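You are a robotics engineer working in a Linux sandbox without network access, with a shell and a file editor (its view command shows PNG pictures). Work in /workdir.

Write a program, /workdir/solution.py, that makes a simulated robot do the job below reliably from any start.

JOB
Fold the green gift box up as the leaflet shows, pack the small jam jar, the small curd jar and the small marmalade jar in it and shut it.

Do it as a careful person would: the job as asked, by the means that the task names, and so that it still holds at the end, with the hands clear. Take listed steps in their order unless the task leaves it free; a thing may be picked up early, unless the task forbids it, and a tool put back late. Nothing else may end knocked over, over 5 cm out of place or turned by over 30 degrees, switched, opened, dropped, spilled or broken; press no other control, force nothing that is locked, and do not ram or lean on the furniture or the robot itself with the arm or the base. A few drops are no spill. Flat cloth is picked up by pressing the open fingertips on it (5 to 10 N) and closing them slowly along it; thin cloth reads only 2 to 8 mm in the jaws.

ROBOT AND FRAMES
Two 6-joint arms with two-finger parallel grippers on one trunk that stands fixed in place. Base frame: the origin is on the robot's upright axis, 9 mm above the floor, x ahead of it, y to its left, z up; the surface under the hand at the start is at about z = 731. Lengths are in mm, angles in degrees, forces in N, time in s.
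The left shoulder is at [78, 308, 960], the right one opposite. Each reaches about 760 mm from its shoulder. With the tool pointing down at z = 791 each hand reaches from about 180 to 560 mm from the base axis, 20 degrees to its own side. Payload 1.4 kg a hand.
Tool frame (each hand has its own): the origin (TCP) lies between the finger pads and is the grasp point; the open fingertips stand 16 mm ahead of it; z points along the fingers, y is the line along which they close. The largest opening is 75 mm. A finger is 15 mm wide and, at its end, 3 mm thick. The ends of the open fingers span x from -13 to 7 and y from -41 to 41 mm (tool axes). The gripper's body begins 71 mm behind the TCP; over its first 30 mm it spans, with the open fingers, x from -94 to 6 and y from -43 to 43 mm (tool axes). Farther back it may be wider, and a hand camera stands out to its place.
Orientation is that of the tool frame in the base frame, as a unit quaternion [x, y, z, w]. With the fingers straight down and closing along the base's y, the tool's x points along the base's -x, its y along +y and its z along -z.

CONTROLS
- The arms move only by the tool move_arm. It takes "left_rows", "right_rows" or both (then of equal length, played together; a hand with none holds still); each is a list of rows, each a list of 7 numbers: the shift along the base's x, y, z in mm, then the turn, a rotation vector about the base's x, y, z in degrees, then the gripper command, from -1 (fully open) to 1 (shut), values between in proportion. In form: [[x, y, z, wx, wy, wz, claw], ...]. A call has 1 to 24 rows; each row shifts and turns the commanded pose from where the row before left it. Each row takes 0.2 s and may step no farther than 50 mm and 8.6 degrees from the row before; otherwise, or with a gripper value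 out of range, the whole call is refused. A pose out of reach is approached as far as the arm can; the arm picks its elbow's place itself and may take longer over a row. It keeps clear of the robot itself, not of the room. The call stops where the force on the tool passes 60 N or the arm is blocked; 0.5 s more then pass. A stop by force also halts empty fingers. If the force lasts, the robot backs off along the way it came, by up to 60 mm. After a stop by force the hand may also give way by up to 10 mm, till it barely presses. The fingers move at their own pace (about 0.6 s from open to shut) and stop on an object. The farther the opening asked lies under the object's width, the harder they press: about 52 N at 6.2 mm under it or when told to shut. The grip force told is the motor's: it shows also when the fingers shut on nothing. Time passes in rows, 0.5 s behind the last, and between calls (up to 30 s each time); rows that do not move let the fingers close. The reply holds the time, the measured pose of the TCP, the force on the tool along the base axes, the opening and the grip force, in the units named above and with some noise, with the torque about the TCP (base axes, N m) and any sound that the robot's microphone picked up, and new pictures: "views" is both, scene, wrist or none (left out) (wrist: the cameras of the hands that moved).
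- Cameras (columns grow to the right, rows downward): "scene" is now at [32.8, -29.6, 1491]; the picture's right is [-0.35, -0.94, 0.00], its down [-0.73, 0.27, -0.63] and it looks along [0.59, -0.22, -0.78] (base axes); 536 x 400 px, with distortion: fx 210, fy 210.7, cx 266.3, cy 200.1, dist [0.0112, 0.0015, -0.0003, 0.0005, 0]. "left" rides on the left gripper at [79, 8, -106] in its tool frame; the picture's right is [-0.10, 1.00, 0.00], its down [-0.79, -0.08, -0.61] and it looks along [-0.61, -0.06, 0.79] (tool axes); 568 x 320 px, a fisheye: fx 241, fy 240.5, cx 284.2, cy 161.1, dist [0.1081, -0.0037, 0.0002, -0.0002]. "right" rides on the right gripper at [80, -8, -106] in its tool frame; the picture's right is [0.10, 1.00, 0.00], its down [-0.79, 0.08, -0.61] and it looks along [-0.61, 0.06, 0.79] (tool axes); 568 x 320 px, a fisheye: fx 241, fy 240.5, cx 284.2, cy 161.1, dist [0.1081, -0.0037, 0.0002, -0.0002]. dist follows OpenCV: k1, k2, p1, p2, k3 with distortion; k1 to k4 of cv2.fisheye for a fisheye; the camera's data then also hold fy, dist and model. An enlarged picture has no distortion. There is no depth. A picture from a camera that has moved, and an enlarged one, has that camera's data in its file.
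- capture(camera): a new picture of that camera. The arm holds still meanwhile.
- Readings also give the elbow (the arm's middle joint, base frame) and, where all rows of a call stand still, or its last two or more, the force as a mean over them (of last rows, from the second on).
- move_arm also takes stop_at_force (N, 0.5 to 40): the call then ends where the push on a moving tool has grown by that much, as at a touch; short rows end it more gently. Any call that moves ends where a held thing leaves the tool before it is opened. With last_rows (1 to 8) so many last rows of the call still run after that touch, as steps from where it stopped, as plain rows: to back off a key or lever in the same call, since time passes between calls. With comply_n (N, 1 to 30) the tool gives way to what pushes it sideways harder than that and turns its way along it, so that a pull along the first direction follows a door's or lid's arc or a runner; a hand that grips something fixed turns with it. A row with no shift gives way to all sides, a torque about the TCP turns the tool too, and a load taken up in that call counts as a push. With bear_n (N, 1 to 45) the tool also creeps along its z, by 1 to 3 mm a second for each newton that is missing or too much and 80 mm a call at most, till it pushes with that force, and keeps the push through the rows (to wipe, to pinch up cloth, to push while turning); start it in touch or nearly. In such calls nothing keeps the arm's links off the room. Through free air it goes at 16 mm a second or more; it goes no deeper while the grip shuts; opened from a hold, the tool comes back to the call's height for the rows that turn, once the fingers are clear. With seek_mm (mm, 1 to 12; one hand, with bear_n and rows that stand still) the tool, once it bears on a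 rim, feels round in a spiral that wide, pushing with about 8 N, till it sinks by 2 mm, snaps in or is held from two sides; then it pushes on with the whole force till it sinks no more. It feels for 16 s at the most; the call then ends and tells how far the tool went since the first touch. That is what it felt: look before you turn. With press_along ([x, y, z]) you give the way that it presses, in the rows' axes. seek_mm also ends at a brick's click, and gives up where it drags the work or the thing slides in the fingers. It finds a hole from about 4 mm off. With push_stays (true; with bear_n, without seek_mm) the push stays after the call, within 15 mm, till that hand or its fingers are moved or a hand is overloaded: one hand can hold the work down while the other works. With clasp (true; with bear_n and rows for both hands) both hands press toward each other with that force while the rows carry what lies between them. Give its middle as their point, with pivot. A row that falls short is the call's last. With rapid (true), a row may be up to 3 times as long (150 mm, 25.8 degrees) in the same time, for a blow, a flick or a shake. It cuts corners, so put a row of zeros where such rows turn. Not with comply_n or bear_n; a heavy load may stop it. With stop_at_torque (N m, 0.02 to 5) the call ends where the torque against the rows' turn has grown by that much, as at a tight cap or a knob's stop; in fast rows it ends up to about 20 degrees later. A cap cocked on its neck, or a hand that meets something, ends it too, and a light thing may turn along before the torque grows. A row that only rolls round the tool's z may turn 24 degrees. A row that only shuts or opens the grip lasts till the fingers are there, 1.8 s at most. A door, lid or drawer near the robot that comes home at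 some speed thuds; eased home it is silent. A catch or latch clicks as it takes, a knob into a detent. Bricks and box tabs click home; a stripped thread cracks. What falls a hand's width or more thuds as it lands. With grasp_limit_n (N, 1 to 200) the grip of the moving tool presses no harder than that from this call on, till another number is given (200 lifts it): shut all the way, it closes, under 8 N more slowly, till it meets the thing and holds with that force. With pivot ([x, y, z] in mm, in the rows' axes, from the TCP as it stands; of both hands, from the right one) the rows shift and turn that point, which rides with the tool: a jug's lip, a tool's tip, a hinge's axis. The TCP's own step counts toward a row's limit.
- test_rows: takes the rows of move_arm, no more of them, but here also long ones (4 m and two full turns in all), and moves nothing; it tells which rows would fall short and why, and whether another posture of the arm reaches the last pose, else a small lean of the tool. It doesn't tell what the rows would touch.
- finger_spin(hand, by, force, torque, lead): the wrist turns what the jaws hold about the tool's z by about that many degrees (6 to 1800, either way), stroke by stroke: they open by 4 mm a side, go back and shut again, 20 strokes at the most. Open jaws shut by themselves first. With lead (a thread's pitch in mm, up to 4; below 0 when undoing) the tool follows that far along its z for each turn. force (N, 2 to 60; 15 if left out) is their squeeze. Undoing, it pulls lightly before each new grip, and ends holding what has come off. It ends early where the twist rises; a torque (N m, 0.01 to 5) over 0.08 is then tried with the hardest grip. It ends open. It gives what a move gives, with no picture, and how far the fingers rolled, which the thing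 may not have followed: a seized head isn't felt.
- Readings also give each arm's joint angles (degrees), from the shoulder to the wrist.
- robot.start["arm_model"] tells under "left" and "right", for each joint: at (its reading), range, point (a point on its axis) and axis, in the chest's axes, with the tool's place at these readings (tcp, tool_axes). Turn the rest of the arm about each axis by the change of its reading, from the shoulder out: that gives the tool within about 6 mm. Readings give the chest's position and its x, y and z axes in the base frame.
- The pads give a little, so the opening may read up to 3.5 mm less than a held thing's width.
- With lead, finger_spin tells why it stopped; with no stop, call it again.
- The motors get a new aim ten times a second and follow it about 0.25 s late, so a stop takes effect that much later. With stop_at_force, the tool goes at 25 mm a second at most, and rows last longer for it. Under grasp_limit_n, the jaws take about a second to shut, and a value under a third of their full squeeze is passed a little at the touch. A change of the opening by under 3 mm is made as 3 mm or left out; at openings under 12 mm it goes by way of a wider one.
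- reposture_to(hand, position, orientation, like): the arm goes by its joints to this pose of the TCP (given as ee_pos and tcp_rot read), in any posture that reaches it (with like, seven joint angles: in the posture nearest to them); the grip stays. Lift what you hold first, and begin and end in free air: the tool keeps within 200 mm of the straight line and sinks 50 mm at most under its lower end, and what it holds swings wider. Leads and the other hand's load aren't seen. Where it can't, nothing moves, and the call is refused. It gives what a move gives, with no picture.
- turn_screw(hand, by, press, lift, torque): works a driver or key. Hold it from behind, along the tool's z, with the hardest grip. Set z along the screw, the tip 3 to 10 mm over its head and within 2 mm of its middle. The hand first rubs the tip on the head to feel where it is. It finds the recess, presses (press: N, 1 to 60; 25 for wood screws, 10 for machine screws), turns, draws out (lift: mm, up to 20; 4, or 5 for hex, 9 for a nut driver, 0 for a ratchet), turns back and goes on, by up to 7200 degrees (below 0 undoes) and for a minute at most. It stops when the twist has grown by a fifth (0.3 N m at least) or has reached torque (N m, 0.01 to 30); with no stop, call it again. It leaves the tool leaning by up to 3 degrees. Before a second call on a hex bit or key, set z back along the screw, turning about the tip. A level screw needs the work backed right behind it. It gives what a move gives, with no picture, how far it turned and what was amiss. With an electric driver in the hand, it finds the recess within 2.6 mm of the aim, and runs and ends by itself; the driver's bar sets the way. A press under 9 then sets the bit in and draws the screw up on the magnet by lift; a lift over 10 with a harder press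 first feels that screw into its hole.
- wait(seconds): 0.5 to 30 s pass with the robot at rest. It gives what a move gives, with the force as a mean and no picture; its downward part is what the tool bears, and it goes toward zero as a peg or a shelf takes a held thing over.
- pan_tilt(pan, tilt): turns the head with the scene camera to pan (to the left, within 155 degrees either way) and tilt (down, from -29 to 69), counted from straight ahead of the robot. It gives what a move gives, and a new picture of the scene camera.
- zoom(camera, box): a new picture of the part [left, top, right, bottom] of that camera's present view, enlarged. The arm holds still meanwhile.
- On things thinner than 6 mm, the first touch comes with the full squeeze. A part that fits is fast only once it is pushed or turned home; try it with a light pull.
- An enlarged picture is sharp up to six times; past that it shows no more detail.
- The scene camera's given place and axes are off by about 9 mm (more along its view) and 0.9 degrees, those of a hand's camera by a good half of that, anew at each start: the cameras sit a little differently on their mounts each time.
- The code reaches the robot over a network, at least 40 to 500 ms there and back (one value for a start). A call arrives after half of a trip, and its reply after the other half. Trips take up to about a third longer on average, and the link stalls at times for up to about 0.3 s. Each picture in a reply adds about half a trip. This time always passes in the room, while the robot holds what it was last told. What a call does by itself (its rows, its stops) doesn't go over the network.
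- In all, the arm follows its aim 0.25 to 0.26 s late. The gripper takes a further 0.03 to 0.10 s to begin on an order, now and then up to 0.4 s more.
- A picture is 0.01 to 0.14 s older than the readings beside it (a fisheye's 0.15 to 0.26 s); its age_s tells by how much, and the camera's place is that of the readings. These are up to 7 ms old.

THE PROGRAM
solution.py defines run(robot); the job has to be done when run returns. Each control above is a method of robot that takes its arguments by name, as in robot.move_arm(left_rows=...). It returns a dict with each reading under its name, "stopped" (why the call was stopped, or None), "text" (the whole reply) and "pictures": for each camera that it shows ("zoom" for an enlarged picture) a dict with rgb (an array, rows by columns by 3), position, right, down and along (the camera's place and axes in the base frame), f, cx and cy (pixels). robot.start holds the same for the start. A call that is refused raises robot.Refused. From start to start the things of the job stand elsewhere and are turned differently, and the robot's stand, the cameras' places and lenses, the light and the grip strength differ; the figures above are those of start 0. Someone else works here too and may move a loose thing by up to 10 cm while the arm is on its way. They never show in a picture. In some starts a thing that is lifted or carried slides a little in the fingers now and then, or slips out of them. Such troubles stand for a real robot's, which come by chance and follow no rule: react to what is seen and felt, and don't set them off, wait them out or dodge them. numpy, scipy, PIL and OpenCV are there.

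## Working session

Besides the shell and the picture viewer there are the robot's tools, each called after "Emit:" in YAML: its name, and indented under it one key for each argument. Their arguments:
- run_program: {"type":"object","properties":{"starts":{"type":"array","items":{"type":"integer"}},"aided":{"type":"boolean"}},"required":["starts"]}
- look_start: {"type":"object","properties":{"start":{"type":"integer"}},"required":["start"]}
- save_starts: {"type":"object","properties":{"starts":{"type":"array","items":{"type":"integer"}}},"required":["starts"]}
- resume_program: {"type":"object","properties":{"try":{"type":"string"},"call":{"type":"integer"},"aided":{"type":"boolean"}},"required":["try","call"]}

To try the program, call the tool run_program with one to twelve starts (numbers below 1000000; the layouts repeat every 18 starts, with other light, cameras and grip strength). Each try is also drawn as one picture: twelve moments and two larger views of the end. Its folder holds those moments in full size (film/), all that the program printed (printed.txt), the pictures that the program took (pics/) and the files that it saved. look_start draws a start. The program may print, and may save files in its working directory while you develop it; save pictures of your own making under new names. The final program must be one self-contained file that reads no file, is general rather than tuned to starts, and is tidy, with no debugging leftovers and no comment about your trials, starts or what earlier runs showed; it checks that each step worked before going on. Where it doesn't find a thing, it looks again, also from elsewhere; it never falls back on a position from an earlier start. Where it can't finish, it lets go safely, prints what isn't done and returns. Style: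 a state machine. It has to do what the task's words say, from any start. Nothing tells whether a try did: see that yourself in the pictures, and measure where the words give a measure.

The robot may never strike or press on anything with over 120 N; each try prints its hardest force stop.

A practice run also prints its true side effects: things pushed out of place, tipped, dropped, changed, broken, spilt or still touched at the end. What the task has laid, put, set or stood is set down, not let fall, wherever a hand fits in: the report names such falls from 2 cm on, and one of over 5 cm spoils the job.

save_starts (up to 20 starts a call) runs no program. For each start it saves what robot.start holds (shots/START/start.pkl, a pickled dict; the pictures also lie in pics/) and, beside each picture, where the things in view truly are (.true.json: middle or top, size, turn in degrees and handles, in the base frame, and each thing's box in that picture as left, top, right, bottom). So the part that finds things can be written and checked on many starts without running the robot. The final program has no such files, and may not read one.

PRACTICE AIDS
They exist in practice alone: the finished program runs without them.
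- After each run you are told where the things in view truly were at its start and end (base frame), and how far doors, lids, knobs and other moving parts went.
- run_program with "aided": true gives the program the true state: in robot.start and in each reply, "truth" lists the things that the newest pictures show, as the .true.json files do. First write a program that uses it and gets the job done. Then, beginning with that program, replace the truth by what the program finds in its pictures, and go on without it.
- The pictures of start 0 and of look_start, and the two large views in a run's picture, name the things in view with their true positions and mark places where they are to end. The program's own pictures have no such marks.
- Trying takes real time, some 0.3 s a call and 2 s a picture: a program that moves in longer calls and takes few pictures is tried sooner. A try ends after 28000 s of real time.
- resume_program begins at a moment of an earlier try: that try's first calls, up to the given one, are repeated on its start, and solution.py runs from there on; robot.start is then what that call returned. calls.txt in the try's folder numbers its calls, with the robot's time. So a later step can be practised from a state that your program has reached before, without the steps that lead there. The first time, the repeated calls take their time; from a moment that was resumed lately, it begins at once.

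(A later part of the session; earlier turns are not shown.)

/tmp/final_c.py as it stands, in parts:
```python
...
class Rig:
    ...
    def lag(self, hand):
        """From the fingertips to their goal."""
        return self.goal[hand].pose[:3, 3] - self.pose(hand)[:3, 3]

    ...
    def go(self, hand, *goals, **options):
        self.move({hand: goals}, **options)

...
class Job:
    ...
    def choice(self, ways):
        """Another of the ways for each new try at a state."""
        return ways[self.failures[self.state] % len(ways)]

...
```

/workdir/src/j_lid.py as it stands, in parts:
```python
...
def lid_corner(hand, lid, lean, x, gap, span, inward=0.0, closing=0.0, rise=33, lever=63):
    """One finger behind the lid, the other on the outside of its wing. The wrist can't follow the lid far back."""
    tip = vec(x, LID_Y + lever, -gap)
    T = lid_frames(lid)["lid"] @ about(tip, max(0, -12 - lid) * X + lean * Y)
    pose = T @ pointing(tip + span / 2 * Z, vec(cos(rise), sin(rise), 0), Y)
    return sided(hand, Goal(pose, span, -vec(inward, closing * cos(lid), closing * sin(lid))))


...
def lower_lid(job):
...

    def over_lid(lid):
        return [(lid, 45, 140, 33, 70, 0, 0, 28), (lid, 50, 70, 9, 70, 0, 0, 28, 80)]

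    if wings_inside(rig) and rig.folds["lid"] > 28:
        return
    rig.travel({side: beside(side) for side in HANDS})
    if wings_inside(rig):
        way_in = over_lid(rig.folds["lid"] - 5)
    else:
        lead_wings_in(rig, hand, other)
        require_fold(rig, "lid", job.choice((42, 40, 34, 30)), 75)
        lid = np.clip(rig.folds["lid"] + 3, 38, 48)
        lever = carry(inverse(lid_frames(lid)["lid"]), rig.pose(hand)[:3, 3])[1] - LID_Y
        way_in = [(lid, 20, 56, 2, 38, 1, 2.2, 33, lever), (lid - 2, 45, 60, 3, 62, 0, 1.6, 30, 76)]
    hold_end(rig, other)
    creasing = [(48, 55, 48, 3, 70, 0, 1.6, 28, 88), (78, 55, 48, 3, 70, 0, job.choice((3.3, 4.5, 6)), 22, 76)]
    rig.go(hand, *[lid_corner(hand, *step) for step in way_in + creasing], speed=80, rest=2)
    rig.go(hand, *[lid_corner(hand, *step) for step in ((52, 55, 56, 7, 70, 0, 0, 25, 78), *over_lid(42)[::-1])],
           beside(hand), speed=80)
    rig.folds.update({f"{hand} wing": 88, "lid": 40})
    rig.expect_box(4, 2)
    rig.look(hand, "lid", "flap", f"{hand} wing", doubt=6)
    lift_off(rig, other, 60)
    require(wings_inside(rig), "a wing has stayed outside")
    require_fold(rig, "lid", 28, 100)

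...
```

```bash
cd /workdir && cat src/k_main.py && cat dev/mk.sh dev/sm.sh && diff /tmp/h_c.py src/h_walls.py; dev/sm.sh 192_start149 | tail -30
```

```text
# ---------------------------------------------------------------- the state machine

def survey(job):
    """Finds the blank and the table, and chooses where to fold."""
    rig = job.rig
    rig.overview = rig.picture("scene", "pan_tilt", pan=job.choice((0, 25, -25)), tilt=58)
    rig.expect_box(0, 0, frame(450 * X))
    search_box(rig, "scene", [rig.folds])
    picture, (x, y) = rig.picture("scene"), rig.box[:2, 3]
    rig.travel({hand: aside(rig, hand, np.clip(x - 130, 290, 380), np.clip(170 + side * y, 0, 420), -25)
                for hand, side in zip(HANDS, (1, -1))})
    for hand in HANDS:
        rig.look(hand)
    job.table = Table(picture, rig.head_camera(picture), rig.box)
    require(np.ptp(job.table.ends) > 700 and job.table.margin(rig.box[:3, 3]) > 0, "the table's edges aren't clear")
    job.plan = make_plan(job.table, rig.box)


def step_back(job):
    search_box(job.rig, "scene", job.shapes)
    require_fold(job.rig, "lid", 76, 105)


def recover(job):
    """Finds the box again after a mishap, with the hands' cameras where the head's fails."""
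    if job.plan:
        search_box(job.rig, job.choice(("scene", "scene", *HANDS)), job.shapes + [job.rig.folds])
        if wings_inside(job.rig):
            look_at_lid(job.rig)
    job.failures[State.RECOVER] = 0


class State(Enum):
    SURVEY = "find the blank"
    CLEAR = "stand the jars aside"
    PLACE = "slide the blank within reach"
    EDGES = "lift the blank's edges off the table"
    FRONT = "raise the front wall"
    BACK = "raise the back wall"
    TURN = "turn the box to the front"
    EARS = "fold the ears in"
    SIDES = "raise the side walls"
    LEFT_ROLL = "roll the left side wall in"
    RIGHT_ROLL = "roll the right side wall in"
    PACK = "pack the jars"
    WINGS = "fold the lid's wings"
    FLAP = "fold the tuck flap"
    LID = "lower the lid with its wings inside"
    SQUARE = "set the box square again"
    TUCK = "tuck the flap in"
    SHUT = "press the lid home"
    CHECK = "see that the lid stays shut"
    RECOVER = "find the box again"


class Step(NamedTuple):
    """A state's work, the earlier states to go over when it fails, and the folds that it changes, in their order."""
    work: Callable
    rests_on: tuple = ()
    stages: list = []


def ears(wall, angle):
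    return {f"{hand} {wall} ear": angle for hand in HANDS}


def roll_stages(hand):
    return [{"back": 84}, *(dict(zip(side_panels(hand), angles)) for angles in (SPRUNG_OPEN, LOCKED))]


STEPS = {
    State.SURVEY: Step(survey),
    State.CLEAR: Step(clear_jars),
    State.PLACE: Step(place_blank, (State.CLEAR,)),
    State.EDGES: Step(lift_edges, (State.CLEAR, State.PLACE), [{"front": 18}, {"flap": 18}]),
    State.FRONT: Step(raise_front, (State.EDGES,), [{"front": 45}, {"front": 86, **ears("front", -35)}]),
    State.BACK: Step(raise_back, (State.EDGES,), [{"back": 38}, {"back": 82, "lid": -32, **ears("back", -35)}]),
    State.TURN: Step(turn_box),
    State.EARS: Step(fold_ears, (State.TURN,), [{"right front ear": 85}, {"right back ear": 85},
                                                {"left front ear": 85, "front": 66}, {"left back ear": 85, "back": 60}]),
    State.SIDES: Step(raise_sides, (State.TURN,), [{"front": 80}, {"right outer": 37}, {"left outer": 37}]),
    State.LEFT_ROLL: Step(roll_left_side, (State.TURN, State.SIDES), roll_stages("left")),
    State.RIGHT_ROLL: Step(roll_right_side, (State.TURN, State.SIDES), roll_stages("right")),
    State.PACK: Step(pack_jars, (State.TURN,)),
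    State.WINGS: Step(fold_wings, (State.TURN,), [{"left wing": 55}, {"right wing": 55}]),
    State.FLAP: Step(fold_flap, (State.TURN,), [{"flap": 65}, {"lid": -10}]),
    State.LID: Step(lower_lid, (State.TURN,), [{"left wing": 88}, {"right wing": 88}, {"lid": 18}, LID_PLACES[0]]),
    State.SQUARE: Step(turn_box),
    State.TUCK: Step(tuck_flap, (State.LID, State.SQUARE), LID_PLACES),
    State.SHUT: Step(press_lid, (State.LID, State.TUCK), LID_PLACES),
    State.CHECK: Step(step_back, (State.LID, State.TUCK, State.SHUT), LID_PLACES),
    State.RECOVER: Step(recover),
}
TRIES = 6


class Job:
    """Runs the states in their order. When one fails, the hands let go, the box is found again and it starts over."""

    def __init__(self, rig):
        self.rig = rig
        self.table = self.plan = self.state = None
        self.shapes = []
        self.filled = set()
        self.done = {State.RECOVER}
        self.failures = Counter()

    def choice(self, ways):
        """Another of the ways for each new try at a state."""
        return ways[self.failures[self.state] % len(ways)]

    def to_do(self):
        return [state for state in State if state not in self.done]

    def release(self):
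        """Takes the load off both hands, opens them and draws them clear."""
        rig = self.rig
        for hand in HANDS:
            barbed = rig.folds[f"{hand} wing"] > 120
            pose, opening = rig.pose(hand), min(FULL_OPENING, rig.width(hand) + (50 if barbed else 14))
            clear = backed(pose, 110 if barbed else 50)
            for goal in (pose, Goal(pose, opening), clear, up(clear, 70)):
                with contextlib.suppress(Trouble):
                    rig.go(hand, goal, speed=100, grasp_limit_n=200)

    def step(self, state):
        """Does the state's work and returns the next state, or None at the end."""
        self.state, step = state, STEPS[state]
        if state is not State.RECOVER:
            self.shapes = list(itertools.accumulate(step.stages, operator.or_, initial=dict(self.rig.folds)))
        try:
            step.work(self)
        except (Trouble, ValueError, cv2.error) as trouble:
            print(f"Trying to {state.value}: {trouble}.")
            self.release()
            self.failures[state] += 1
            if self.failures[state] == TRIES:
                return None
            self.done -= set(step.rests_on)
            return State.RECOVER
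        self.done.add(state)
        return next(iter(self.to_do()), None)


def run(robot):
    job, state = Job(Rig(robot)), State.SURVEY
    while state:
        state = job.step(state)
    left = "; ".join(state.value for state in job.to_do())
    print(f"Not done: {left}." if left else "The box is folded, packed and shut.")
#!/bin/bash
# mk.sh "args of develop"  |  mk.sh final
cd /workdir
if [ "$1" = final ]; then cat src/[a-k]_*.py > solution.py; else cat src/[a-k]_*.py dev/h.py $2 > solution.py; echo "def run(robot): develop(robot,$1)" >> solution.py; [ -n "$3" ] && cat $3 >> solution.py; fi; python3 -m py_compile solution.py
#!/bin/bash
# sm.sh RUN [v]
for d in /workdir/runs/$1*; do echo "== $(basename $d)"; if [ -n "$2" ]; then grep -E '^(STATE|!!|END|  !)|LOST' $d/log.txt; else grep -E '^(!!|END|  !)|LOST' $d/log.txt | grep -v 'heard: click'; fi | sed -E 's/ +/ /g; s/Trying to //' | cut -c1-170; done
6d5
< PRISING_FORCES = ((10, 2), (10, 2), (14, 7), (8, 2), (14, 2))  # the fingers' squeeze and the whole hand's shove
7a7,8
> # The fingers' squeeze, the whole hand's shove, and the other hand's push against that shove.
> PRISING_FORCES = ((10, 2, 0), (10, 2, 0), (16, 8, 6), (19, 11, 8), (14, 7, 0), (8, 2, 0), (14, 2, 0))
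10,14c11,23
< def prise_up(rig, name, edge, squeeze, shove):
<     """Bends a flat panel up: one finger presses behind its crease while the other squeezes its free edge."""
<     hand, span, gap = "right", 74, 5.5
<     out, edge = np.sign(edge[1]) * Y, vec(*edge, 0)
<     axis = np.cross(out, Z)
---
> def pusher(tip, elevation, lean):
>     """Fingers at tip whose wrist rises from the lid's side by elevation and leans toward the robot."""
>     return pointing(tip, vec(sin(lean), cos(elevation) * cos(lean), sin(elevation) * cos(lean)), X)
> 
> 
> def prise_up(rig, name, edge, squeeze, shove, brace):
>     """Bends a flat panel up: one finger presses behind its crease while the other squeezes its free edge.
> 
>     A stiff crease takes a shove that would slide the blank, unless the other hand braces it from behind.
>     """
>     out, edge, span, gap = np.sign(edge[1]) * Y, vec(*edge, 0), 74, 5.5
>     hand = "left" if brace and out[1] < 0 else "right"
>     other, axis, pin = OTHER[hand], np.cross(out, Z), pusher(edge - 195 * out + 4 * Z, 90 + 29 * out[1], 14)
26a36,38
>     def bracing(force):
>         return {other: [Goal(pin, push=force * out - 28 * Z)]} if brace else {}
> 
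29c41,43
<     rig.travel({hand: Goal(backed(landed, 60), span), "left": aside(rig, "left")})
---
>     rig.travel({hand: Goal(backed(landed, 60), span), other: Goal(up(pin, 80), 0) if brace else aside(rig, other)})
>     if brace:
>         press(rig, other, pin, 28)
35c49
<     rig.go(hand, goal(tipped(0), holding, -5 * Z, 0), grasp_limit_n=squeeze, rest=2)
---
>     rig.move({hand: [goal(tipped(0), holding, -5 * Z, 0)]} | bracing(brace), grasp_limit_n=squeeze, rest=2)
40,41c54,57
<     rig.go(hand, goal(tipped(angle), -10 * Z, 0 * Z, FULL_OPENING), rest=1)
<     rig.go(hand, tipped(angle), backed(tipped(angle), 25), backed(landed, 80), grasp_limit_n=200)
---
>     rig.move({hand: [goal(tipped(angle), -10 * Z, 0 * Z, FULL_OPENING)]} | bracing(0), rest=1)
>     rig.move({hand: [tipped(angle), backed(tipped(angle), 25), backed(landed, 80)]} | bracing(0), grasp_limit_n=200)
>     if brace:
>         lift_off(rig, other, 80)
49c65
<     rig, slips = job.rig, 0
---
>     rig, slips = job.rig, job.choice((0, 2, 4))
65,69d80
< 
< 
< def pusher(tip, elevation, lean):
<     """Fingers at tip whose wrist rises from the lid's side by elevation and leans toward the robot."""
<     return pointing(tip, vec(sin(lean), cos(elevation) * cos(lean), sin(elevation) * cos(lean)), X)
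== 192_start149
!! lower the lid with its wings inside: the lid panel stands at 36 degrees.
!! lower the lid with its wings inside: the lid panel stands at 26 degrees.
!! lower the lid with its wings inside: the right hand can't reach its place.
!! lower the lid with its wings inside: the right hand can't reach its place.
!! lower the lid with its wings inside: the right hand can't reach its place.
!! lower the lid with its wings inside: the right hand can't reach its place.
END 707 None box 420 22 -88 lw=90 flap=64 lt=94 lid=16 lo=90 li=85 front=90 back=90 rw=83 rt=94 ri=86 cpu 317
```

```bash
cd /workdir && cp src/j_lid.py /tmp/j_c.py && python3 - <<'E'
p='src/j_lid.py'
s=open(p).read()
s=s.replace('''    def over_lid(lid):
        return [(lid, 45, 140, 33, 70, 0, 0, 28), (lid, 50, 70, 9, 70, 0, 0, 28, 80)]
''','''    def over_lid(lid):
        lean = np.interp(lid, (23, 36), (15, 50))
        return [(lid, lean - 5, 140, 33, 70, 0, 0, 28), (lid, lean, 70, 9, 70, 0, 0, 28, 80)]

    def creasing(force):
        return lid_corner(hand, 78, 55, 48, 3, 70, 0, force, 22, 76)
''')
s=s.replace('''    creasing = [(48, 55, 48, 3, 70, 0, 1.6, 28, 88), (78, 55, 48, 3, 70, 0, job.choice((3.3, 4.5, 6)), 22, 76)]
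    rig.go(hand, *[lid_corner(hand, *step) for step in way_in + creasing], speed=80, rest=2)
''','''    way_in.append((48, 55, 48, 3, 70, 0, 1.6, 28, 88))
    force = job.choice((3.3, 4.5, 6))
    rig.go(hand, *[lid_corner(hand, *step) for step in way_in], creasing(force), speed=80, rest=2)
    while rig.lag(hand)[2] < -3 and force < 10:
        force += 1.7
        rig.go(hand, creasing(force), speed=80, rest=2)
''')
open(p,'w').write(s)
E
dev/mk.sh "resume=('192_start149',634),most=4"; dev/sm.sh 192_start149 v | tail -22; cat dev/h.py
```

```text
!! lower the lid with its wings inside: the lid panel stands at 36 degrees.
STATE 572 RECOVER box 381 -29 -101 rw=81 rt=94 flap=64 lid=13 ro=90 ri=86 rbe=90 rfe=90 lw=90 back=91 front=91
STATE 579 TURN box 381 -29 -101 rw=81 lw=90 rt=94 lt=93 ro=90 lo=90 ri=86 li=86 flap=64 lid=13 front=91
STATE 591 LID box 426 3 -89 rw=81 flap=65 rt=94 lid=6 front=89 ri=86 ro=90 lw=90 back=90 lt=93 lfe=89
!! lower the lid with its wings inside: the lid panel stands at 26 degrees.
STATE 627 RECOVER box 420 12 -87 flap=64 lw=90 lt=94 lid=25 rw=83 lo=90 li=85 lfe=90 rt=94 front=90 back=91
STATE 634 TURN box 420 12 -87 rw=83 lw=90 lt=94 rt=94 lo=90 ro=90 lfe=90 li=85 ri=86 flap=64 lid=25
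STATE 634 LID box 420 12 -87 rw=83 lw=90 lt=94 rt=94 lo=90 ro=90 lfe=90 li=85 ri=86 flap=64 lid=25
!! lower the lid with its wings inside: the right hand can't reach its place.
STATE 647 RECOVER box 420 15 -88 lw=90 flap=64 lt=94 lid=21 lo=90 li=85 front=90 back=90 rw=83 rt=94 ri=86
STATE 654 TURN box 420 15 -88 rw=83 lw=90 lt=94 rt=94 ro=90 lo=90 lfe=90 li=85 ri=86 flap=64 lid=21
STATE 654 LID box 420 15 -88 rw=83 lw=90 lt=94 rt=94 ro=90 lo=90 lfe=90 li=85 ri=86 flap=64 lid=21
!! lower the lid with its wings inside: the right hand can't reach its place.
STATE 667 RECOVER box 421 16 -88 lw=90 flap=64 lt=94 lid=19 lo=90 li=85 lfe=89 front=90 back=90 rw=83 rt=94
STATE 674 TURN box 421 16 -88 rw=83 lw=90 lt=94 rt=94 lo=90 ro=90 lfe=89 li=85 ri=86 flap=64 lid=19
STATE 674 LID box 421 16 -88 rw=83 lw=90 lt=94 rt=94 lo=90 ro=90 lfe=89 li=85 ri=86 flap=64 lid=19
!! lower the lid with its wings inside: the right hand can't reach its place.
STATE 687 RECOVER box 421 19 -88 lw=90 flap=64 lt=94 lid=16 lo=90 li=85 lfe=89 front=90 back=90 rw=83 rt=94
STATE 694 TURN box 421 19 -88 lw=90 rw=83 lt=94 rt=94 lo=90 lfe=89 ro=90 li=85 ri=86 flap=64 lid=16
STATE 694 LID box 421 19 -88 lw=90 rw=83 lt=94 rt=94 lo=90 lfe=89 ro=90 li=85 ri=86 flap=64 lid=16
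!! lower the lid with its wings inside: the right hand can't reach its place.
END 707 None box 420 22 -88 lw=90 flap=64 lt=94 lid=16 lo=90 li=85 front=90 back=90 rw=83 rt=94 ri=86 cpu 317


import pickle, copy, os, sys, builtins, traceback, time
np.set_printoptions(precision=1,suppress=True,linewidth=200)
LOG=open('log.txt','w')
def log(*a): builtins.print(*a,file=LOG,flush=True)
def print(*a):
    log('!!',*a);builtins.print(*a)
    if sys.exc_info()[0] not in (None,Trouble): log('!! EXC',traceback.format_exc()[-900:])
def tname(n): return n.replace('green gift box','').strip().replace('wall top','top').replace(' wall','').replace('lid wing','wing').replace('tuck ','')
SHORT=lambda n:''.join(w[0] for w in n.split()) if ' ' in n else n
TRACE={}
class Dev(Rig):
    def __init__(s,robot):
        s.n=0;s.T={};s.fresh={};Rig.__init__(s,robot);s.take(robot.start)
    def take(s,r):
        if r.get('truth'): s.fresh={tname(t['name']):t for t in r['truth']};s.T.update(s.fresh)
    def call(s,control,**a):
        s.n+=1;r=Rig.call(s,control,**a);s.take(r)
        odd=[l for l in r['text'].split('\n') if not l.startswith(('time_s','left_','right_','chest','head','left joints','right joints')) and control=='move_arm' and 'so far' not in l]
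        odd+=[l for l in r['text'].split('\n') if any(w in l for w in ('click','sound','heard','thud')) and l not in odd]
        if odd or r.get('stopped'): log('  !',s.n,' | '.join(odd)[:420] or r.get('stopped'))
        return r
    def tr(s,cam='left'):
        s.call('capture',camera=cam);log('      >',s.n,s.state())
    def force(s,h):
        q=joints_for(h,s.reading(h));return np.linalg.lstsq(tip_levers(h,q)[0]@s.box[:3,:3]/STIFFNESS[:,None],joints_for(h,s.aim[h])-q,rcond=None)[0]
    def who(s):
        f=sys._getframe(2)
        while f.f_code.co_name in('go','_go','move','travel','settle','work'): f=f.f_back
        return f.f_code.co_name
    def move(s,paths,**a):
        try: Rig.move(s,paths,**a)
        finally: log(f'   {s.n} m {s.who()}',*[f"{h[0].upper()}{s.pose(h)[:3,3].round().astype(int)} lag{s.lag(h).round().astype(int)} F{s.force(h).round().astype(int)} w{s.width(h):.1f}" for h in paths if s.goal[h]])
        if s.who() in TRACE: s.tr(TRACE[s.who()])
    def state(s):
        b=s.T.get('')
        return '' if not b else f"box {b['centre'][0]:.0f} {b['centre'][1]:.0f} {b['yaw']:.0f}"+(f" t{b['tilt']} " if b.get('tilt') else ' ')+' '.join(f"{SHORT(k)}={t['now']:.0f}" for k,t in s.fresh.items() if abs(t.get('now',0))>1.5)
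    def look(s,camera,*free,**a):
        k=len(LOOKS);who=s.who()
        try: f=Rig.look(s,camera,*free,**a)
        except Trouble: log(f'  {s.n} LOST {who} #{k}',[L['out'][2:4] for L in LOOKS[k:]],s.state());raise
        b=s.T.get('');e=f"err{s.box[:2,3]-b['centre'][:2]} {wrap(heading(s.box)-b['yaw']):.1f}" if b else f'{s.box[:2,3].round()} {heading(s.box):.0f}'
        log(f'  {s.n} look {who} {camera[0]} #{k} {f.fitting}/{f.sought} {e}',*[f"{SHORT(k)}={s.folds[k]:.0f}"+(f"/{s.fresh[k]['now']:.0f}" if k in s.fresh else '') for k in s.folds if k in free or k in s.fresh and abs(s.fresh[k].get('now',0)-s.folds[k])>7])
        return f
LOOKS=[];_fit_box=fit_box
def fit_box(picture,camera,folds,free,prior):
    out=_fit_box(picture,camera,folds,free,prior)
    if not hasattr(picture,'small'): picture.small={**picture.__dict__,'rgb':np.clip(picture.rgb,0,255).astype(np.uint8)}
    LOOKS.append(dict(pic=picture.small,camera=camera,folds=dict(folds),free=list(free),prior=prior,out=tuple(out)));return out
def pack(job):
    d={k:v for k,v in job.rig.__dict__.items() if k not in('robot','reply')}
    d['estimate']=dict(d['estimate'].__dict__);d['overview']={**d['overview'].__dict__,'rgb':None};d['goal']={h:g and tuple(g) for h,g in d['goal'].items()}
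    return copy.deepcopy((d,job.table and job.table.__dict__,job.plan and tuple(job.plan),job.filled))
def obj(C,d): o=C.__new__(C);o.__dict__.update(d);return o
def unpack(robot,S):
    d,t,p,f=S;r=obj(Dev,d);r.estimate=obj(Estimate,d['estimate']);r.overview=obj(Picture,d['overview']);r.goal={h:g and Goal(*g) for h,g in d['goal'].items()}
    r.robot=robot;r.reply=robot.start;job=Job(r);job.table=obj(Table,t);job.plan=Plan(*p);job.filled=set(f);return job
def develop(robot,resume=None,until=None,most=99,at=None):
    if resume:
        name,S=pickle.load(open(f'/workdir/runs/{resume[0]}/states.pkl','rb'))[resume[1]];job,state=unpack(robot,S),State[at or name];job.done|=set(list(State)[:list(State).index(state)])
    else: job,state=Job(Dev(robot)),State.SURVEY
    states={};r=job.rig;t0=time.process_time();job.states=states
    try:
        while state and sum(job.failures.values())<most:
            states[r.n]=state.name,pack(job);log('STATE',r.n,state.name,r.state(),*[f"{k[6:9]}{[round(x) for x in t['centre']]}{t['tilt'] or ''}" for k,t in r.T.items() if 'jar' in k and state.name in('CLEAR','PLACE','PACK','WINGS')])
            if state.name=='CLEAR': log('  plan',*[f'{p[:2,3]} {heading(p):.0f}' for p in job.plan],'table',round(np.linalg.norm(job.table.frame[:3,3])),round(heading(job.table.frame)),np.round(job.table.ends),np.round(job.table.leaflet or 0))
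            if state.name==until: break
            state=job.step(state)
    except Exception: print(traceback.format_exc()[-600:])
    finally:
        pickle.dump(states,open('states.pkl','wb'));pickle.dump(LOOKS,open('looks.pkl','wb'));log('END',r.n,state,r.state(),f'cpu {time.process_time()-t0:.0f}')
    return job
```

Emit:
resume_program:
  try: "192_start149"
  call: 634
  aided: true

```text
start 149: the program ran to its end; ended at 1504 s after 82 calls; force stops 0; side effects: none; picture: runs/193_start149/film.png
truly, at the start (base frame, mm): green gift box middle [425.0, 128.0, 737.0], turned 39.0 degrees; small jam jar middle [357.0, 434.0, 755.0], turned 6.0 degrees; green gift box inside top [422.0, 131.0, 738.0], turned 39.0 degrees; small curd jar middle [539.0, 411.0, 755.0], turned 66.0 degrees; small marmalade jar middle [448.0, -106.0, 755.0], turned -112.0 degrees; green gift box left inner wall middle [274.0, 7.0, 737.0], turned to -0.0 degrees (shut 90.0, open 0.0); green gift box left wall top middle [300.0, 28.0, 737.0], turned to -0.0 degrees (shut 90.0, open 0.0); green gift box left outer wall middle [327.0, 50.0, 737.0], turned to -0.0 degrees (shut 90.0, open 0.0); green gift box left front ear middle [388.0, -6.0, 737.0], turned to -0.0 degrees (shut 90.0, open 0.0); green gift box left back ear middle [286.0, 121.0, 737.0], turned to 0.0 degrees (shut 90.0, open 0.0); green gift box tuck flap middle [273.0, 317.0, 737.0], turned to -0.0 degrees (shut 90.0, open 0.0); green gift box lid middle [321.0, 256.0, 737.0], turned to -0.0 degrees (shut 90.0, open 0.0); green gift box left lid wing middle [240.0, 190.0, 737.0], turned to 0.0 degrees (shut 90.0, open 0.0); green gift box right lid wing middle [403.0, 322.0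, 737.0], turned to 0.0 degrees (shut 90.0, open 0.0); green gift box front wall middle [477.0, 64.0, 737.0], turned to 0.0 degrees (shut 90.0, open 0.0); green gift box back wall middle [372.0, 193.0, 737.0], turned to -0.0 degrees (shut 90.0, open 0.0)
truly, at the end (base frame, mm): green gift box middle [379.0, 9.0, 737.0], turned -118.0 degrees; small jam jar middle [409.0, 54.0, 758.0], turned -134.0 degrees; green gift box inside top [382.0, 7.0, 738.0], turned -118.0 degrees; small curd jar middle [372.0, 7.0, 758.0], turned -63.0 degrees; small marmalade jar middle [350.0, -47.0, 758.0], turned -84.0 degrees; green gift box left lid wing middle [428.0, 75.0, 838.0], turned to 90.0 degrees (shut 90.0, open 0.0); green gift box left wall top middle [421.0, 88.0, 800.0], turned to 93.9 degrees (shut 90.0, open 0.0); green gift box right lid wing middle [350.0, -72.0, 838.0], turned to 83.3 degrees (shut 90.0, open 0.0); green gift box left outer wall middle [423.0, 91.0, 769.0], turned to 89.6 degrees (shut 90.0, open 0.0); green gift box left inner wall middle [419.0, 85.0, 769.0], turned to 85.4 degrees (shut 90.0, open 0.0); green gift box right wall top middle [336.0, -71.0, 800.0], turned to 94.9 degrees (shut 90.0, open 0.0); green gift box tuck flap middle [368.0, 14.0, 895.0], turned to 64.5 degrees (shut 90.0, open 0.0); green gift box right outer wall middle [335.0, -74.0, 769.0], turned to 89.6 degrees (shut 90.0, open 0.0); green gift box right front ear middle [311.0, -57.0, 767.0], turned to 89.5 degrees (shut 90.0, open 0.0); green gift box right inner wall middle [338.0, -68.0, 769.0], turned to 84.4 degrees (shut 90.0, open 0.0); green gift box lid middle [408.0, -7.0, 847.0], turned to 20.4 degrees (shut 90.0, open 0.0)
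truly, parts that move: green gift box left inner wall turns from 90 (shut) to 0 (open) degrees: -0 at the start, -0 to 108.6 on the way, 85.4 at the end; green gift box left wall top turns from 90 (shut) to 0 (open) degrees: -0 at the start, -0 to 93.9 on the way, 93.9 at the end; green gift box left outer wall turns from 90 (shut) to 0 (open) degrees: -0 at the start, -0 to 90.4 on the way, 89.6 at the end; green gift box left front ear turns from 90 (shut) to 0 (open) degrees: -0 at the start, -77.8 to 171.9 on the way, 89.5 at the end; green gift box left back ear turns from 90 (shut) to 0 (open) degrees: 0 at the start, -42.7 to 157.6 on the way, 89.4 at the end; green gift box tuck flap turns from 90 (shut) to 0 (open) degrees: -0 at the start, -0 to 126.3 on the way, 64.5 at the end; green gift box lid turns from 90 (shut) to 0 (open) degrees: -0 at the start, -60.4 to 53.9 on the way, 20.4 at the end; green gift box left lid wing turns from 90 (shut) to 0 (open) degrees: 0 at the start, -4 to 151.4 on the way, 90 at the end
Trying to lower the lid with its wings inside: the box doesn't look as it should.
Trying to lower the lid with its wings inside: the box doesn't look as it should.
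Trying to turn the box to the front: the right hand can't reach its place.
Trying to turn the box to the front: the right hand can't reach its place.
```

```bash
cd /workdir && cp /tmp/final_c.py solution.py && cut -c1-200 runs/193_start149/log.txt | head -70
```

```text
STATE 634 LID box 420 12 -87 rw=83 lw=90 lt=94 rt=94 lo=90 ro=90 lfe=90 li=85 ri=86 flap=64 lid=25
   635 m lower_lid L[-189  -15  138] lag[-1  0  2] F[0 0 0] w13.9 R[189 -13 140] lag[ 1 -2  0] F[ 1 -1  1] w75.0
   636 m press L[-88  -5  82] lag[ 0  1 -2] F[ 2  0 -3] w0.0
  637 look press l #0 243/296 err[-6.8 -0.4] -0.5
   638 m press L[-92  -7  66] lag[4 3 0] F[ 2  0 -4] w0.0
   639 m press L[-96  -8  60] lag[8 4 6] F[  2   0 -27] w0.0
   641 m lower_lid R[ 83 -14  63] lag[ -6 -11   3] F[ 0 -2 -2] w72.1
   642 m lower_lid R[190 -15 141] lag[ 0  0 -1] F[-1  1 -1] w72.1
  643 LOST lower_lid #1 [(12, 253), (14, 221)] box 385 13 -110 lt=94 lw=90 lo=90 li=85 lfe=90 lbe=90 lid=25 front=90 flap=64 back=91 rw=83
!! Trying to lower the lid with its wings inside: the box doesn't look as it should.
   644 m release L[-90  -5  66] lag[-5 -2 -6] F[ 1  0 -3] w0.0
   645 m release L[-87  -3  69] lag[ -8  -4 -10] F[ 0  0 -4] w13.8
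   646 m release L[-115  -15  106] lag[ 0  1 -1] F[0 0 0] w13.9
   647 m release L[-115  -13  176] lag[ 0 -1 -1] F[-1  0  1] w13.9
   648 m release R[191 -16 141] lag[-1  1  0] F[0 0 0] w72.1
   649 m release R[189 -17 141] lag[1 1 0] F[0 0 0] w75.0
   650 m release R[207 -30 186] lag[1 0 0] F[1 0 2] w75.0
   651 m release R[208 -30 254] lag[1 0 1] F[ 1 -1  2] w75.0
STATE 651 RECOVER box 384 16 -109 lw=90 flap=64 lt=94 lid=21 lo=90 lfe=90 li=85 lbe=89 front=90 back=90 rw=83
   652 m search_box L[-436 -146  240] lag[1 1 0] F[0 0 0] w13.9 R[ 444 -183  241] lag[ 1  1 -1] F[ 0  0 -1] w75.0
  654 look search_box s #3 343/367 err[-6.6 -0.3] -0.2 lid=24
   655 m look_at_lid L[-191  -12  141] lag[ 1 -3 -1] F[ 1  0 -1] w13.9 R[189 -14 140] lag[ 1 -1  0] F[0 0 0] w75.0
   656 m look_at_lid L[-150  -27   41] lag[ 0  2 -1] F[0 0 0] w75.0
  657 look look_at_lid l #9 174/183 err[-6.3  0.7] -0.1 lid=21 flap=64
   658 m look_at_lid L[-191  -16  139] lag[1 1 1] F[0 0 0] w75.0
STATE 658 TURN box 384 16 -109 rw=83 lw=90 rt=95 lt=94 ro=90 lo=90 rfe=90 lfe=90 ri=84 li=85 flap=64
   659 m shove_box L[-190  -16  138] lag[0 1 2] F[0 0 1] w0.0 R[189 -14 140] lag[ 1 -1  0] F[0 0 0] w0.0
   660 m shove_box L[-128   -3   22] lag[1 3 0] F[ 1  0 -1] w0.0 R[127   1  22] lag[ 0 -1  0] F[-1  0  0] w0.0
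   661 m shove_box L[-84  10  27] lag[-6  4 -1] F[5 2 0] w0.0 R[90 75 28] lag[ 4  2 -2] F[-6 -2  0] w0.0
   662 m shove_box L[-191  -15  142] lag[ 1  0 -2] F[0 0 1] w0.0 R[191 -14 139] lag[-1 -1  1] F[1 0 2] w0.0
  663 look turn_box r #15 261/272 err[-7.1  0. ] -0.0 front=89 back=90 lid=22/22
STATE 663 LID box 424 -1 -90 rw=83 lw=90 rt=94 lt=94 ro=90 rfe=90 lo=90 ri=85 li=85 flap=64 lid=22
   664 m lower_lid L[-191  -15  141] lag[ 1  0 -1] F[0 0 0] w0.0 R[191 -14 139] lag[-1 -1  1] F[1 0 1] w0.0
   665 m press L[-88  -3  81] lag[ 0 -1 -1] F[ 1  0 -2] w0.0
  666 look press l #16 210/263 err[-7.3 -1. ] 0.1
   667 m press L[-91  -6  66] lag[3 2 0] F[ 2  0 -4] w0.0
   668 m press L[-96  -6  60] lag[8 2 6] F[  2   0 -27] w0.0
   670 m lower_lid R[ 88 -29  54] lag[-11   4  12] F[ 0 -2 -1] w70.0
   671 m lower_lid R[189 -16 140] lag[1 1 0] F[0 0 0] w70.0
  672 LOST lower_lid #17 [(15, 255), (13, 254)] box 379 5 -119 lt=94 lw=90 lo=90 li=85 lid=25 front=90 flap=64 back=91 rw=83 rt=95 ro=90
!! Trying to lower the lid with its wings inside: the box doesn't look as it should.
   673 m release L[-89  -4  66] lag[-5 -2 -5] F[ 0  0 -3] w0.0
   674 m release L[-87  -1  69] lag[-8 -5 -9] F[ 0  0 -3] w13.8
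   675 m release L[-111  -16  109] lag[-4  4 -3] F[-1  0  0] w13.9
   676 m release L[-114  -12  177] lag[ 0 -1 -2] F[-1  0  1] w13.9
   677 m release R[189 -16 140] lag[0 0 0] F[0 0 0] w70.0
   678 m release R[189 -16 140] lag[0 0 0] F[0 0 0] w75.0
   679 m release R[207 -31 184] lag[0 0 0] F[0 0 2] w75.0
   680 m release R[208 -31 255] lag[-1  0 -1] F[0 0 1] w75.0
STATE 680 RECOVER box 379 9 -118 lw=90 flap=64 lt=94 lid=20 lo=90 li=85 front=90 back=90 rw=83 rt=95 ri=84
   681 m search_box L[-440 -167  241] lag[-2  1 -1] F[-1  0 -1] w13.9 R[ 437 -168  241] lag[ 0  1 -1] F[ 0  0 -1] w75.0
  683 look search_box s #19 324/342 err[-8.7 -1.2] -0.4 lid=24
   684 m look_at_lid L[-191  -15  141] lag[ 1  0 -1] F[ 1  0 -1] w13.9 R[189 -15 141] lag[ 1  0 -1] F[-1  0 -1] w75.0
   685 m look_at_lid L[-151  -25   42] lag[ 1  0 -2] F[1 0 0] w75.0
  686 look look_at_lid l #25 132/164 err[-7.3 -0.1] -0.4 lid=21 flap=63
   687 m look_at_lid L[-191  -15  139] lag[1 0 1] F[0 0 0] w75.0
STATE 687 TURN box 379 9 -118 rw=83 lw=90 lt=94 rt=95 lo=90 ro=90 rfe=90 li=85 ri=84 flap=64 lid=20
   688 m shove_box L[-190  -16  139] lag[0 1 1] F[0 0 1] w0.0 R[190 -15 140] lag[0 0 0] F[0 0 0] w0.0
  ! 689 right hand out of reach, approached as far as the arm can: row 4 (row 4: the arm would meet the robot's body; short by 4.0 mm and 0.0 degrees)
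  ! 690 right hand out of reach, approached as far as the arm can: row 1 (row 1: the arm would meet the robot's body; short by 34.0 mm and 3.0 degrees)
   690 m shove_box L[-125   -2   21] lag[-3  2  1] F[0 0 0] w0.0 R[142  -2  52] lag[-15   2 -30] F[0 0 0] w0.0
!! Trying to turn the box to the front: the right hand can't reach its place.
   691 m release L[-124   -3   19] lag[-1  1  2] F[0 0 0] w0.0
   692 m release L[-124   -3   19] lag[-1  2  2] F[1 0 0] w13.9
   693 m release L[-154  -13   60] lag[1 0 0] F[0 0 1] w13.9
   694 m release L[-155  -15  130] lag[1 1 1] F[-1  0  1] w13.9
   695 m release R[145  -2  50] lag[-3  0  2] F[2 0 3] w0.0
   696 m release R[146  -3  49] lag[-4  1  3] F[2 0 2] w13.9
   697 m release R[171 -17  87] lag[-3  2  5] F[ 8 -1  9] w13.9
   698 m release R[172 -17 160] lag[-4  2  2] F[1 0 1] w13.9
```

```bash
cd /workdir && grep -n "def shove_box" -B3 -A62 src/h_walls.py; grep -n "def hand_pose" -A12 src/*.py; grep -n "^LID_Y\|^FLAP_Y\|^END_Y\|^WING_X\|^WALL\|^HALF" src/*.py; grep -n "def trunk_gap" -A14 src/*.py; sed -n 70,100p runs/193_start149/log.txt | cut -c1-200
```

```text
221-    let_go(rig, hand)
222-
223-
224:def shove_box(rig, target):
225-    """Takes the box along between both hands, once its lid overhangs the front wall."""
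226-    def at_end(hand, gap, force=0):
227-        return sided(hand, Goal(hand_pose((HALF_X + 4 + gap, 0, 22), 90, (35, -15)), 0, -force * X))
228-
229-    rig.travel({hand: Goal(beside(hand), 0) for hand in HANDS})
230-    rig.move({hand: [at_end(hand, 30)] for hand in HANDS})
231-    rig.move({hand: [at_end(hand, 0, 1), *carried(at_end(hand, 0, 7), rig.box, target)] for hand in HANDS}, speed=60)
232-    rig.expect_box(10, 5, target)
233-    poses = {hand: rig.pose(hand) for hand in HANDS}
234-    rig.move({hand: [pose, backed(pose, 50), beside(hand)] for hand, pose in poses.items()}, speed=100)
235-
236-
237-def turn_box(job):
238-    rig, target, lowered = job.rig, job.plan.facing, wings_inside(job.rig)
239-    if remoteness(rig.box, target) > (55 if lowered else 28):
240-        (shove_box if lowered else drag_box)(rig, target)
241-        rig.look("right", "front", "back", "lid")
242-        distance, angle = offset(rig.box, target)
243-        require(distance < 30 and angle < 10, "the box hasn't come round")
244-
245-
246-# ---------------------------------------------------------------- leaflet step 3: ears
247-
248-def fold_ear(rig, hand, wall, force):
249-    name, front = f"{hand} {wall} ear", wall == "front"
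250-    sagged = 78 if rig.folds[f"{OTHER[hand]} {wall} ear"] < -20 else 64 if front else 56
251-
252-    def outside(angle, push=0.0, gap=5, reach=34, lift=0):
253-        leaning_wall = min(rig.folds[wall], np.interp(angle, (40, 140), (95, sagged)))
254-        T = panel_frames({wall: leaning_wall, f"right {wall} ear": angle})[f"right {wall} ear"]
255-        tip = carry(T, (EAR_X + reach, -76 if front else 76, -gap)) + lift * Z
256-        if front:
257-            pose = hand_pose(tip, 32, (np.interp(angle, (90, 150), (22, 12)), -12))
258-        else:
259-            pose = hand_pose(tip, np.interp(angle, (20, 70), (60, 32)), (np.interp(angle, (20, 70), (34, 20)), -22))
260-        return sided(hand, Goal(pose, 0, push * T[:3, 2]))
261-
262-    def under_wing(angle, dx, dy, z=13):
263-        x, y, _ = carry(panel_frames({wall: rig.folds[wall], "right back ear": angle})["right back ear"], (137, 72, 0))
264-        return sided(hand, Goal(hand_pose((x + dx, y + dy, z), 88, (52, -15)), 0))
265-
266-    angle = rig.folds[name]
267-    hooked = not front and angle < 25
268-    rig.go(hand, *((under_wing(angle, 45, -50, 70), under_wing(angle, 30, 10, 22)) if hooked else
269-                   (outside(angle + 25, 0, 0, 85, 70), outside(angle, 0, 5, 75))))
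270-    rig.look(hand, wall, name, doubt=6)
271-    angle, hook = rig.folds[name], []
272-    if hooked:
273-        rig.go(hand, under_wing(angle, 15, 22, 16), under_wing(angle, -18, 22))
274-        hook, angle = [under_wing(angle, -18, 10), under_wing(max(angle, 0), -18, 8, 15)], max(angle, 0) + 25
275-    else:
276-        rig.go(hand, outside(angle, 0, 18, 65), outside(angle, 0, 18))
277-    rig.settle(hand, tolerance=2.5)
278-    rig.go(hand, *hook, *[outside(a, np.interp(a, (-35, 5, 158), (0, force, 3))) for a in np.linspace(angle, 158, 8)],
279-           speed=80, rest=1)
280-    rig.go(hand, outside(130, 1.3), outside(100), outside(70, 0, 8), outside(55, 0, 15, 45, 70), speed=110)
281-    rig.folds.update({name: 85, wall: sagged + 2})
282-    rig.look(hand, wall, name, doubt=7, otherwise=[{name: angle, wall: 82} for angle in (-25, 10, 45)])
283-    require_fold(rig, name, 74, 125)
284-
285-
286-def fold_ears(job):
src/c_arm.py:68:def hand_pose(tip, toe, lean=(0, 0)):
src/c_arm.py-69-    """Fingers down at tip, their slanted edge toward the heading toe (degrees).
src/c_arm.py-70-
src/c_arm.py-71-    lean: degrees by which the wrist is then tipped toward x and toward y.
src/c_arm.py-72-    """
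src/c_arm.py-73-    upright = turn(toe * Z) @ np.diag([-1.0, 1.0, -1.0])
src/c_arm.py-74-    return frame(tip, turn((-lean[1], lean[0], 0)) @ upright)
src/c_arm.py-75-
src/c_arm.py-76-
src/c_arm.py-77-def pointing(tip, wrist, camera):
src/c_arm.py-78-    """Fingers at tip, with the wrist and the camera lying in the given directions from them."""
src/c_arm.py-79-    z = -unit(wrist)
src/c_arm.py-80-    x = unit(camera - z * (camera @ z))
src/a_geom.py:121:HALF_X, HALF_Y, WALL = 93.3, 51.5, 63.0
src/a_geom.py:123:LID_Y, FLAP_Y, END_Y, WING_X = 114.4, 214.3, 270.3, 82.0
src/c_arm.py:84:def trunk_gap(pose):
src/c_arm.py-85-    """About how far a hand is from the robot's trunk."""
src/c_arm.py-86-    x, y, z = carry(pose, (-20, 0, -103))
src/c_arm.py-87-    height = (z - 850) / 100
src/c_arm.py-88-    return x - 247 + 36.5 * height + 13 * max(height, -1.4) ** 2 + 0.8 * max(0, abs(y) - 380)
src/c_arm.py-89-
src/c_arm.py-90-
src/c_arm.py-91-def finger_edges(opening):
src/c_arm.py-92-    """Points on the fingers' outline as the hand's camera sees it, and the directions there."""
src/c_arm.py-93-    corners = np.array([(6.3, 21, -59.5), (6.3, 7.4, -27.1), (6.3, 2.7, -0.3), (6.3, 0, -0.3),
src/c_arm.py-94-                        (-6.2, 0, -0.3), (-34.3, 1.35, -31.5)]) + (0, opening / 2 + 0.5, 0)
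src/c_arm.py-95-    spans = ((8, 0.03, 0.9), (8, 0.1, 0.92), (2, 0.4, 0.6), (3, 0.3, 0.8), (10, 0.1, 1.0))
src/c_arm.py-96-    points, directions = [], []
src/c_arm.py-97-    for side in (-1, 1):
src/c_arm.py-98-        ends = corners * (1, side, 1)
   698 m release R[172 -17 160] lag[-4  2  2] F[1 0 1] w13.9
STATE 698 RECOVER box 379 9 -118 lw=90 lt=94 rw=83 lo=90 li=85 rt=95 flap=64 ro=90 rfe=90 ri=84 lid=20
   699 m search_box L[-321 -313  241] lag[-1  1 -1] F[ 0  0 -1] w13.9 R[455 107 237] lag[-2  0  3] F[-1 -1  2] w13.9
  701 look search_box s #31 341/370 err[-7.5 -0.7] -0.4
   702 m look_at_lid L[-191  -14  140] lag[ 1 -1  0] F[ 0  0 -1] w13.9 R[191 -16 139] lag[-1  1  1] F[0 0 1] w13.9
   703 m look_at_lid L[-150  -26   40] lag[0 1 0] F[0 0 1] w74.6
  704 look look_at_lid l #32 134/176 err[-7.3  0.3] -0.3 lid=20 flap=64
   705 m look_at_lid L[-190  -14  139] lag[ 0 -1  1] F[0 0 1] w74.6
STATE 705 TURN box 379 9 -118 rw=83 lw=90 rt=95 lt=94 ro=90 lo=90 rfe=90 ri=84 li=85 flap=64 lid=20
   706 m shove_box L[-190  -15  139] lag[0 0 1] F[0 0 1] w0.0 R[192 -17 137] lag[-2  2  3] F[0 0 1] w0.0
  ! 707 right hand out of reach, approached as far as the arm can: row 4 (row 4: the arm would meet the robot's body; short by 7.0 mm and 1.0 degrees)
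  ! 708 right hand out of reach, approached as far as the arm can: row 1 (row 1: the arm would meet the robot's body; short by 33.0 mm and 3.0 degrees)
   708 m shove_box L[-125   -2   19] lag[-2  2  3] F[0 0 0] w0.0 R[143  -5  51] lag[-16   5 -29] F[0 0 0] w0.0
!! Trying to turn the box to the front: the right hand can't reach its place.
   709 m release L[-124   -1   19] lag[-1  0  1] F[ 1  0 -1] w0.0
   710 m release L[-123   -2   19] lag[-2  0  1] F[0 0 0] w13.9
   711 m release L[-152  -13   59] lag[-1 -1  0] F[-1  0  1] w13.9
   712 m release L[-152  -14  129] lag[-1  0  0] F[-1  0  1] w13.9
   713 m release R[146  -7  49] lag[-2  2  2] F[3 0 3] w0.0
   714 m release R[147  -6  48] lag[-3  2  3] F[2 0 3] w13.9
   715 m release R[170 -18  89] lag[-1  1  2] F[ 4 -1  5] w13.9
   716 m release R[173 -19 160] lag[-4  2  2] F[0 0 1] w13.9
END 716 State.RECOVER box 379 9 -118 lw=90 lt=94 rw=83 lo=90 li=85 rt=95 flap=64 ro=90 rfe=90 ri=84 lid=20 cpu 88
```

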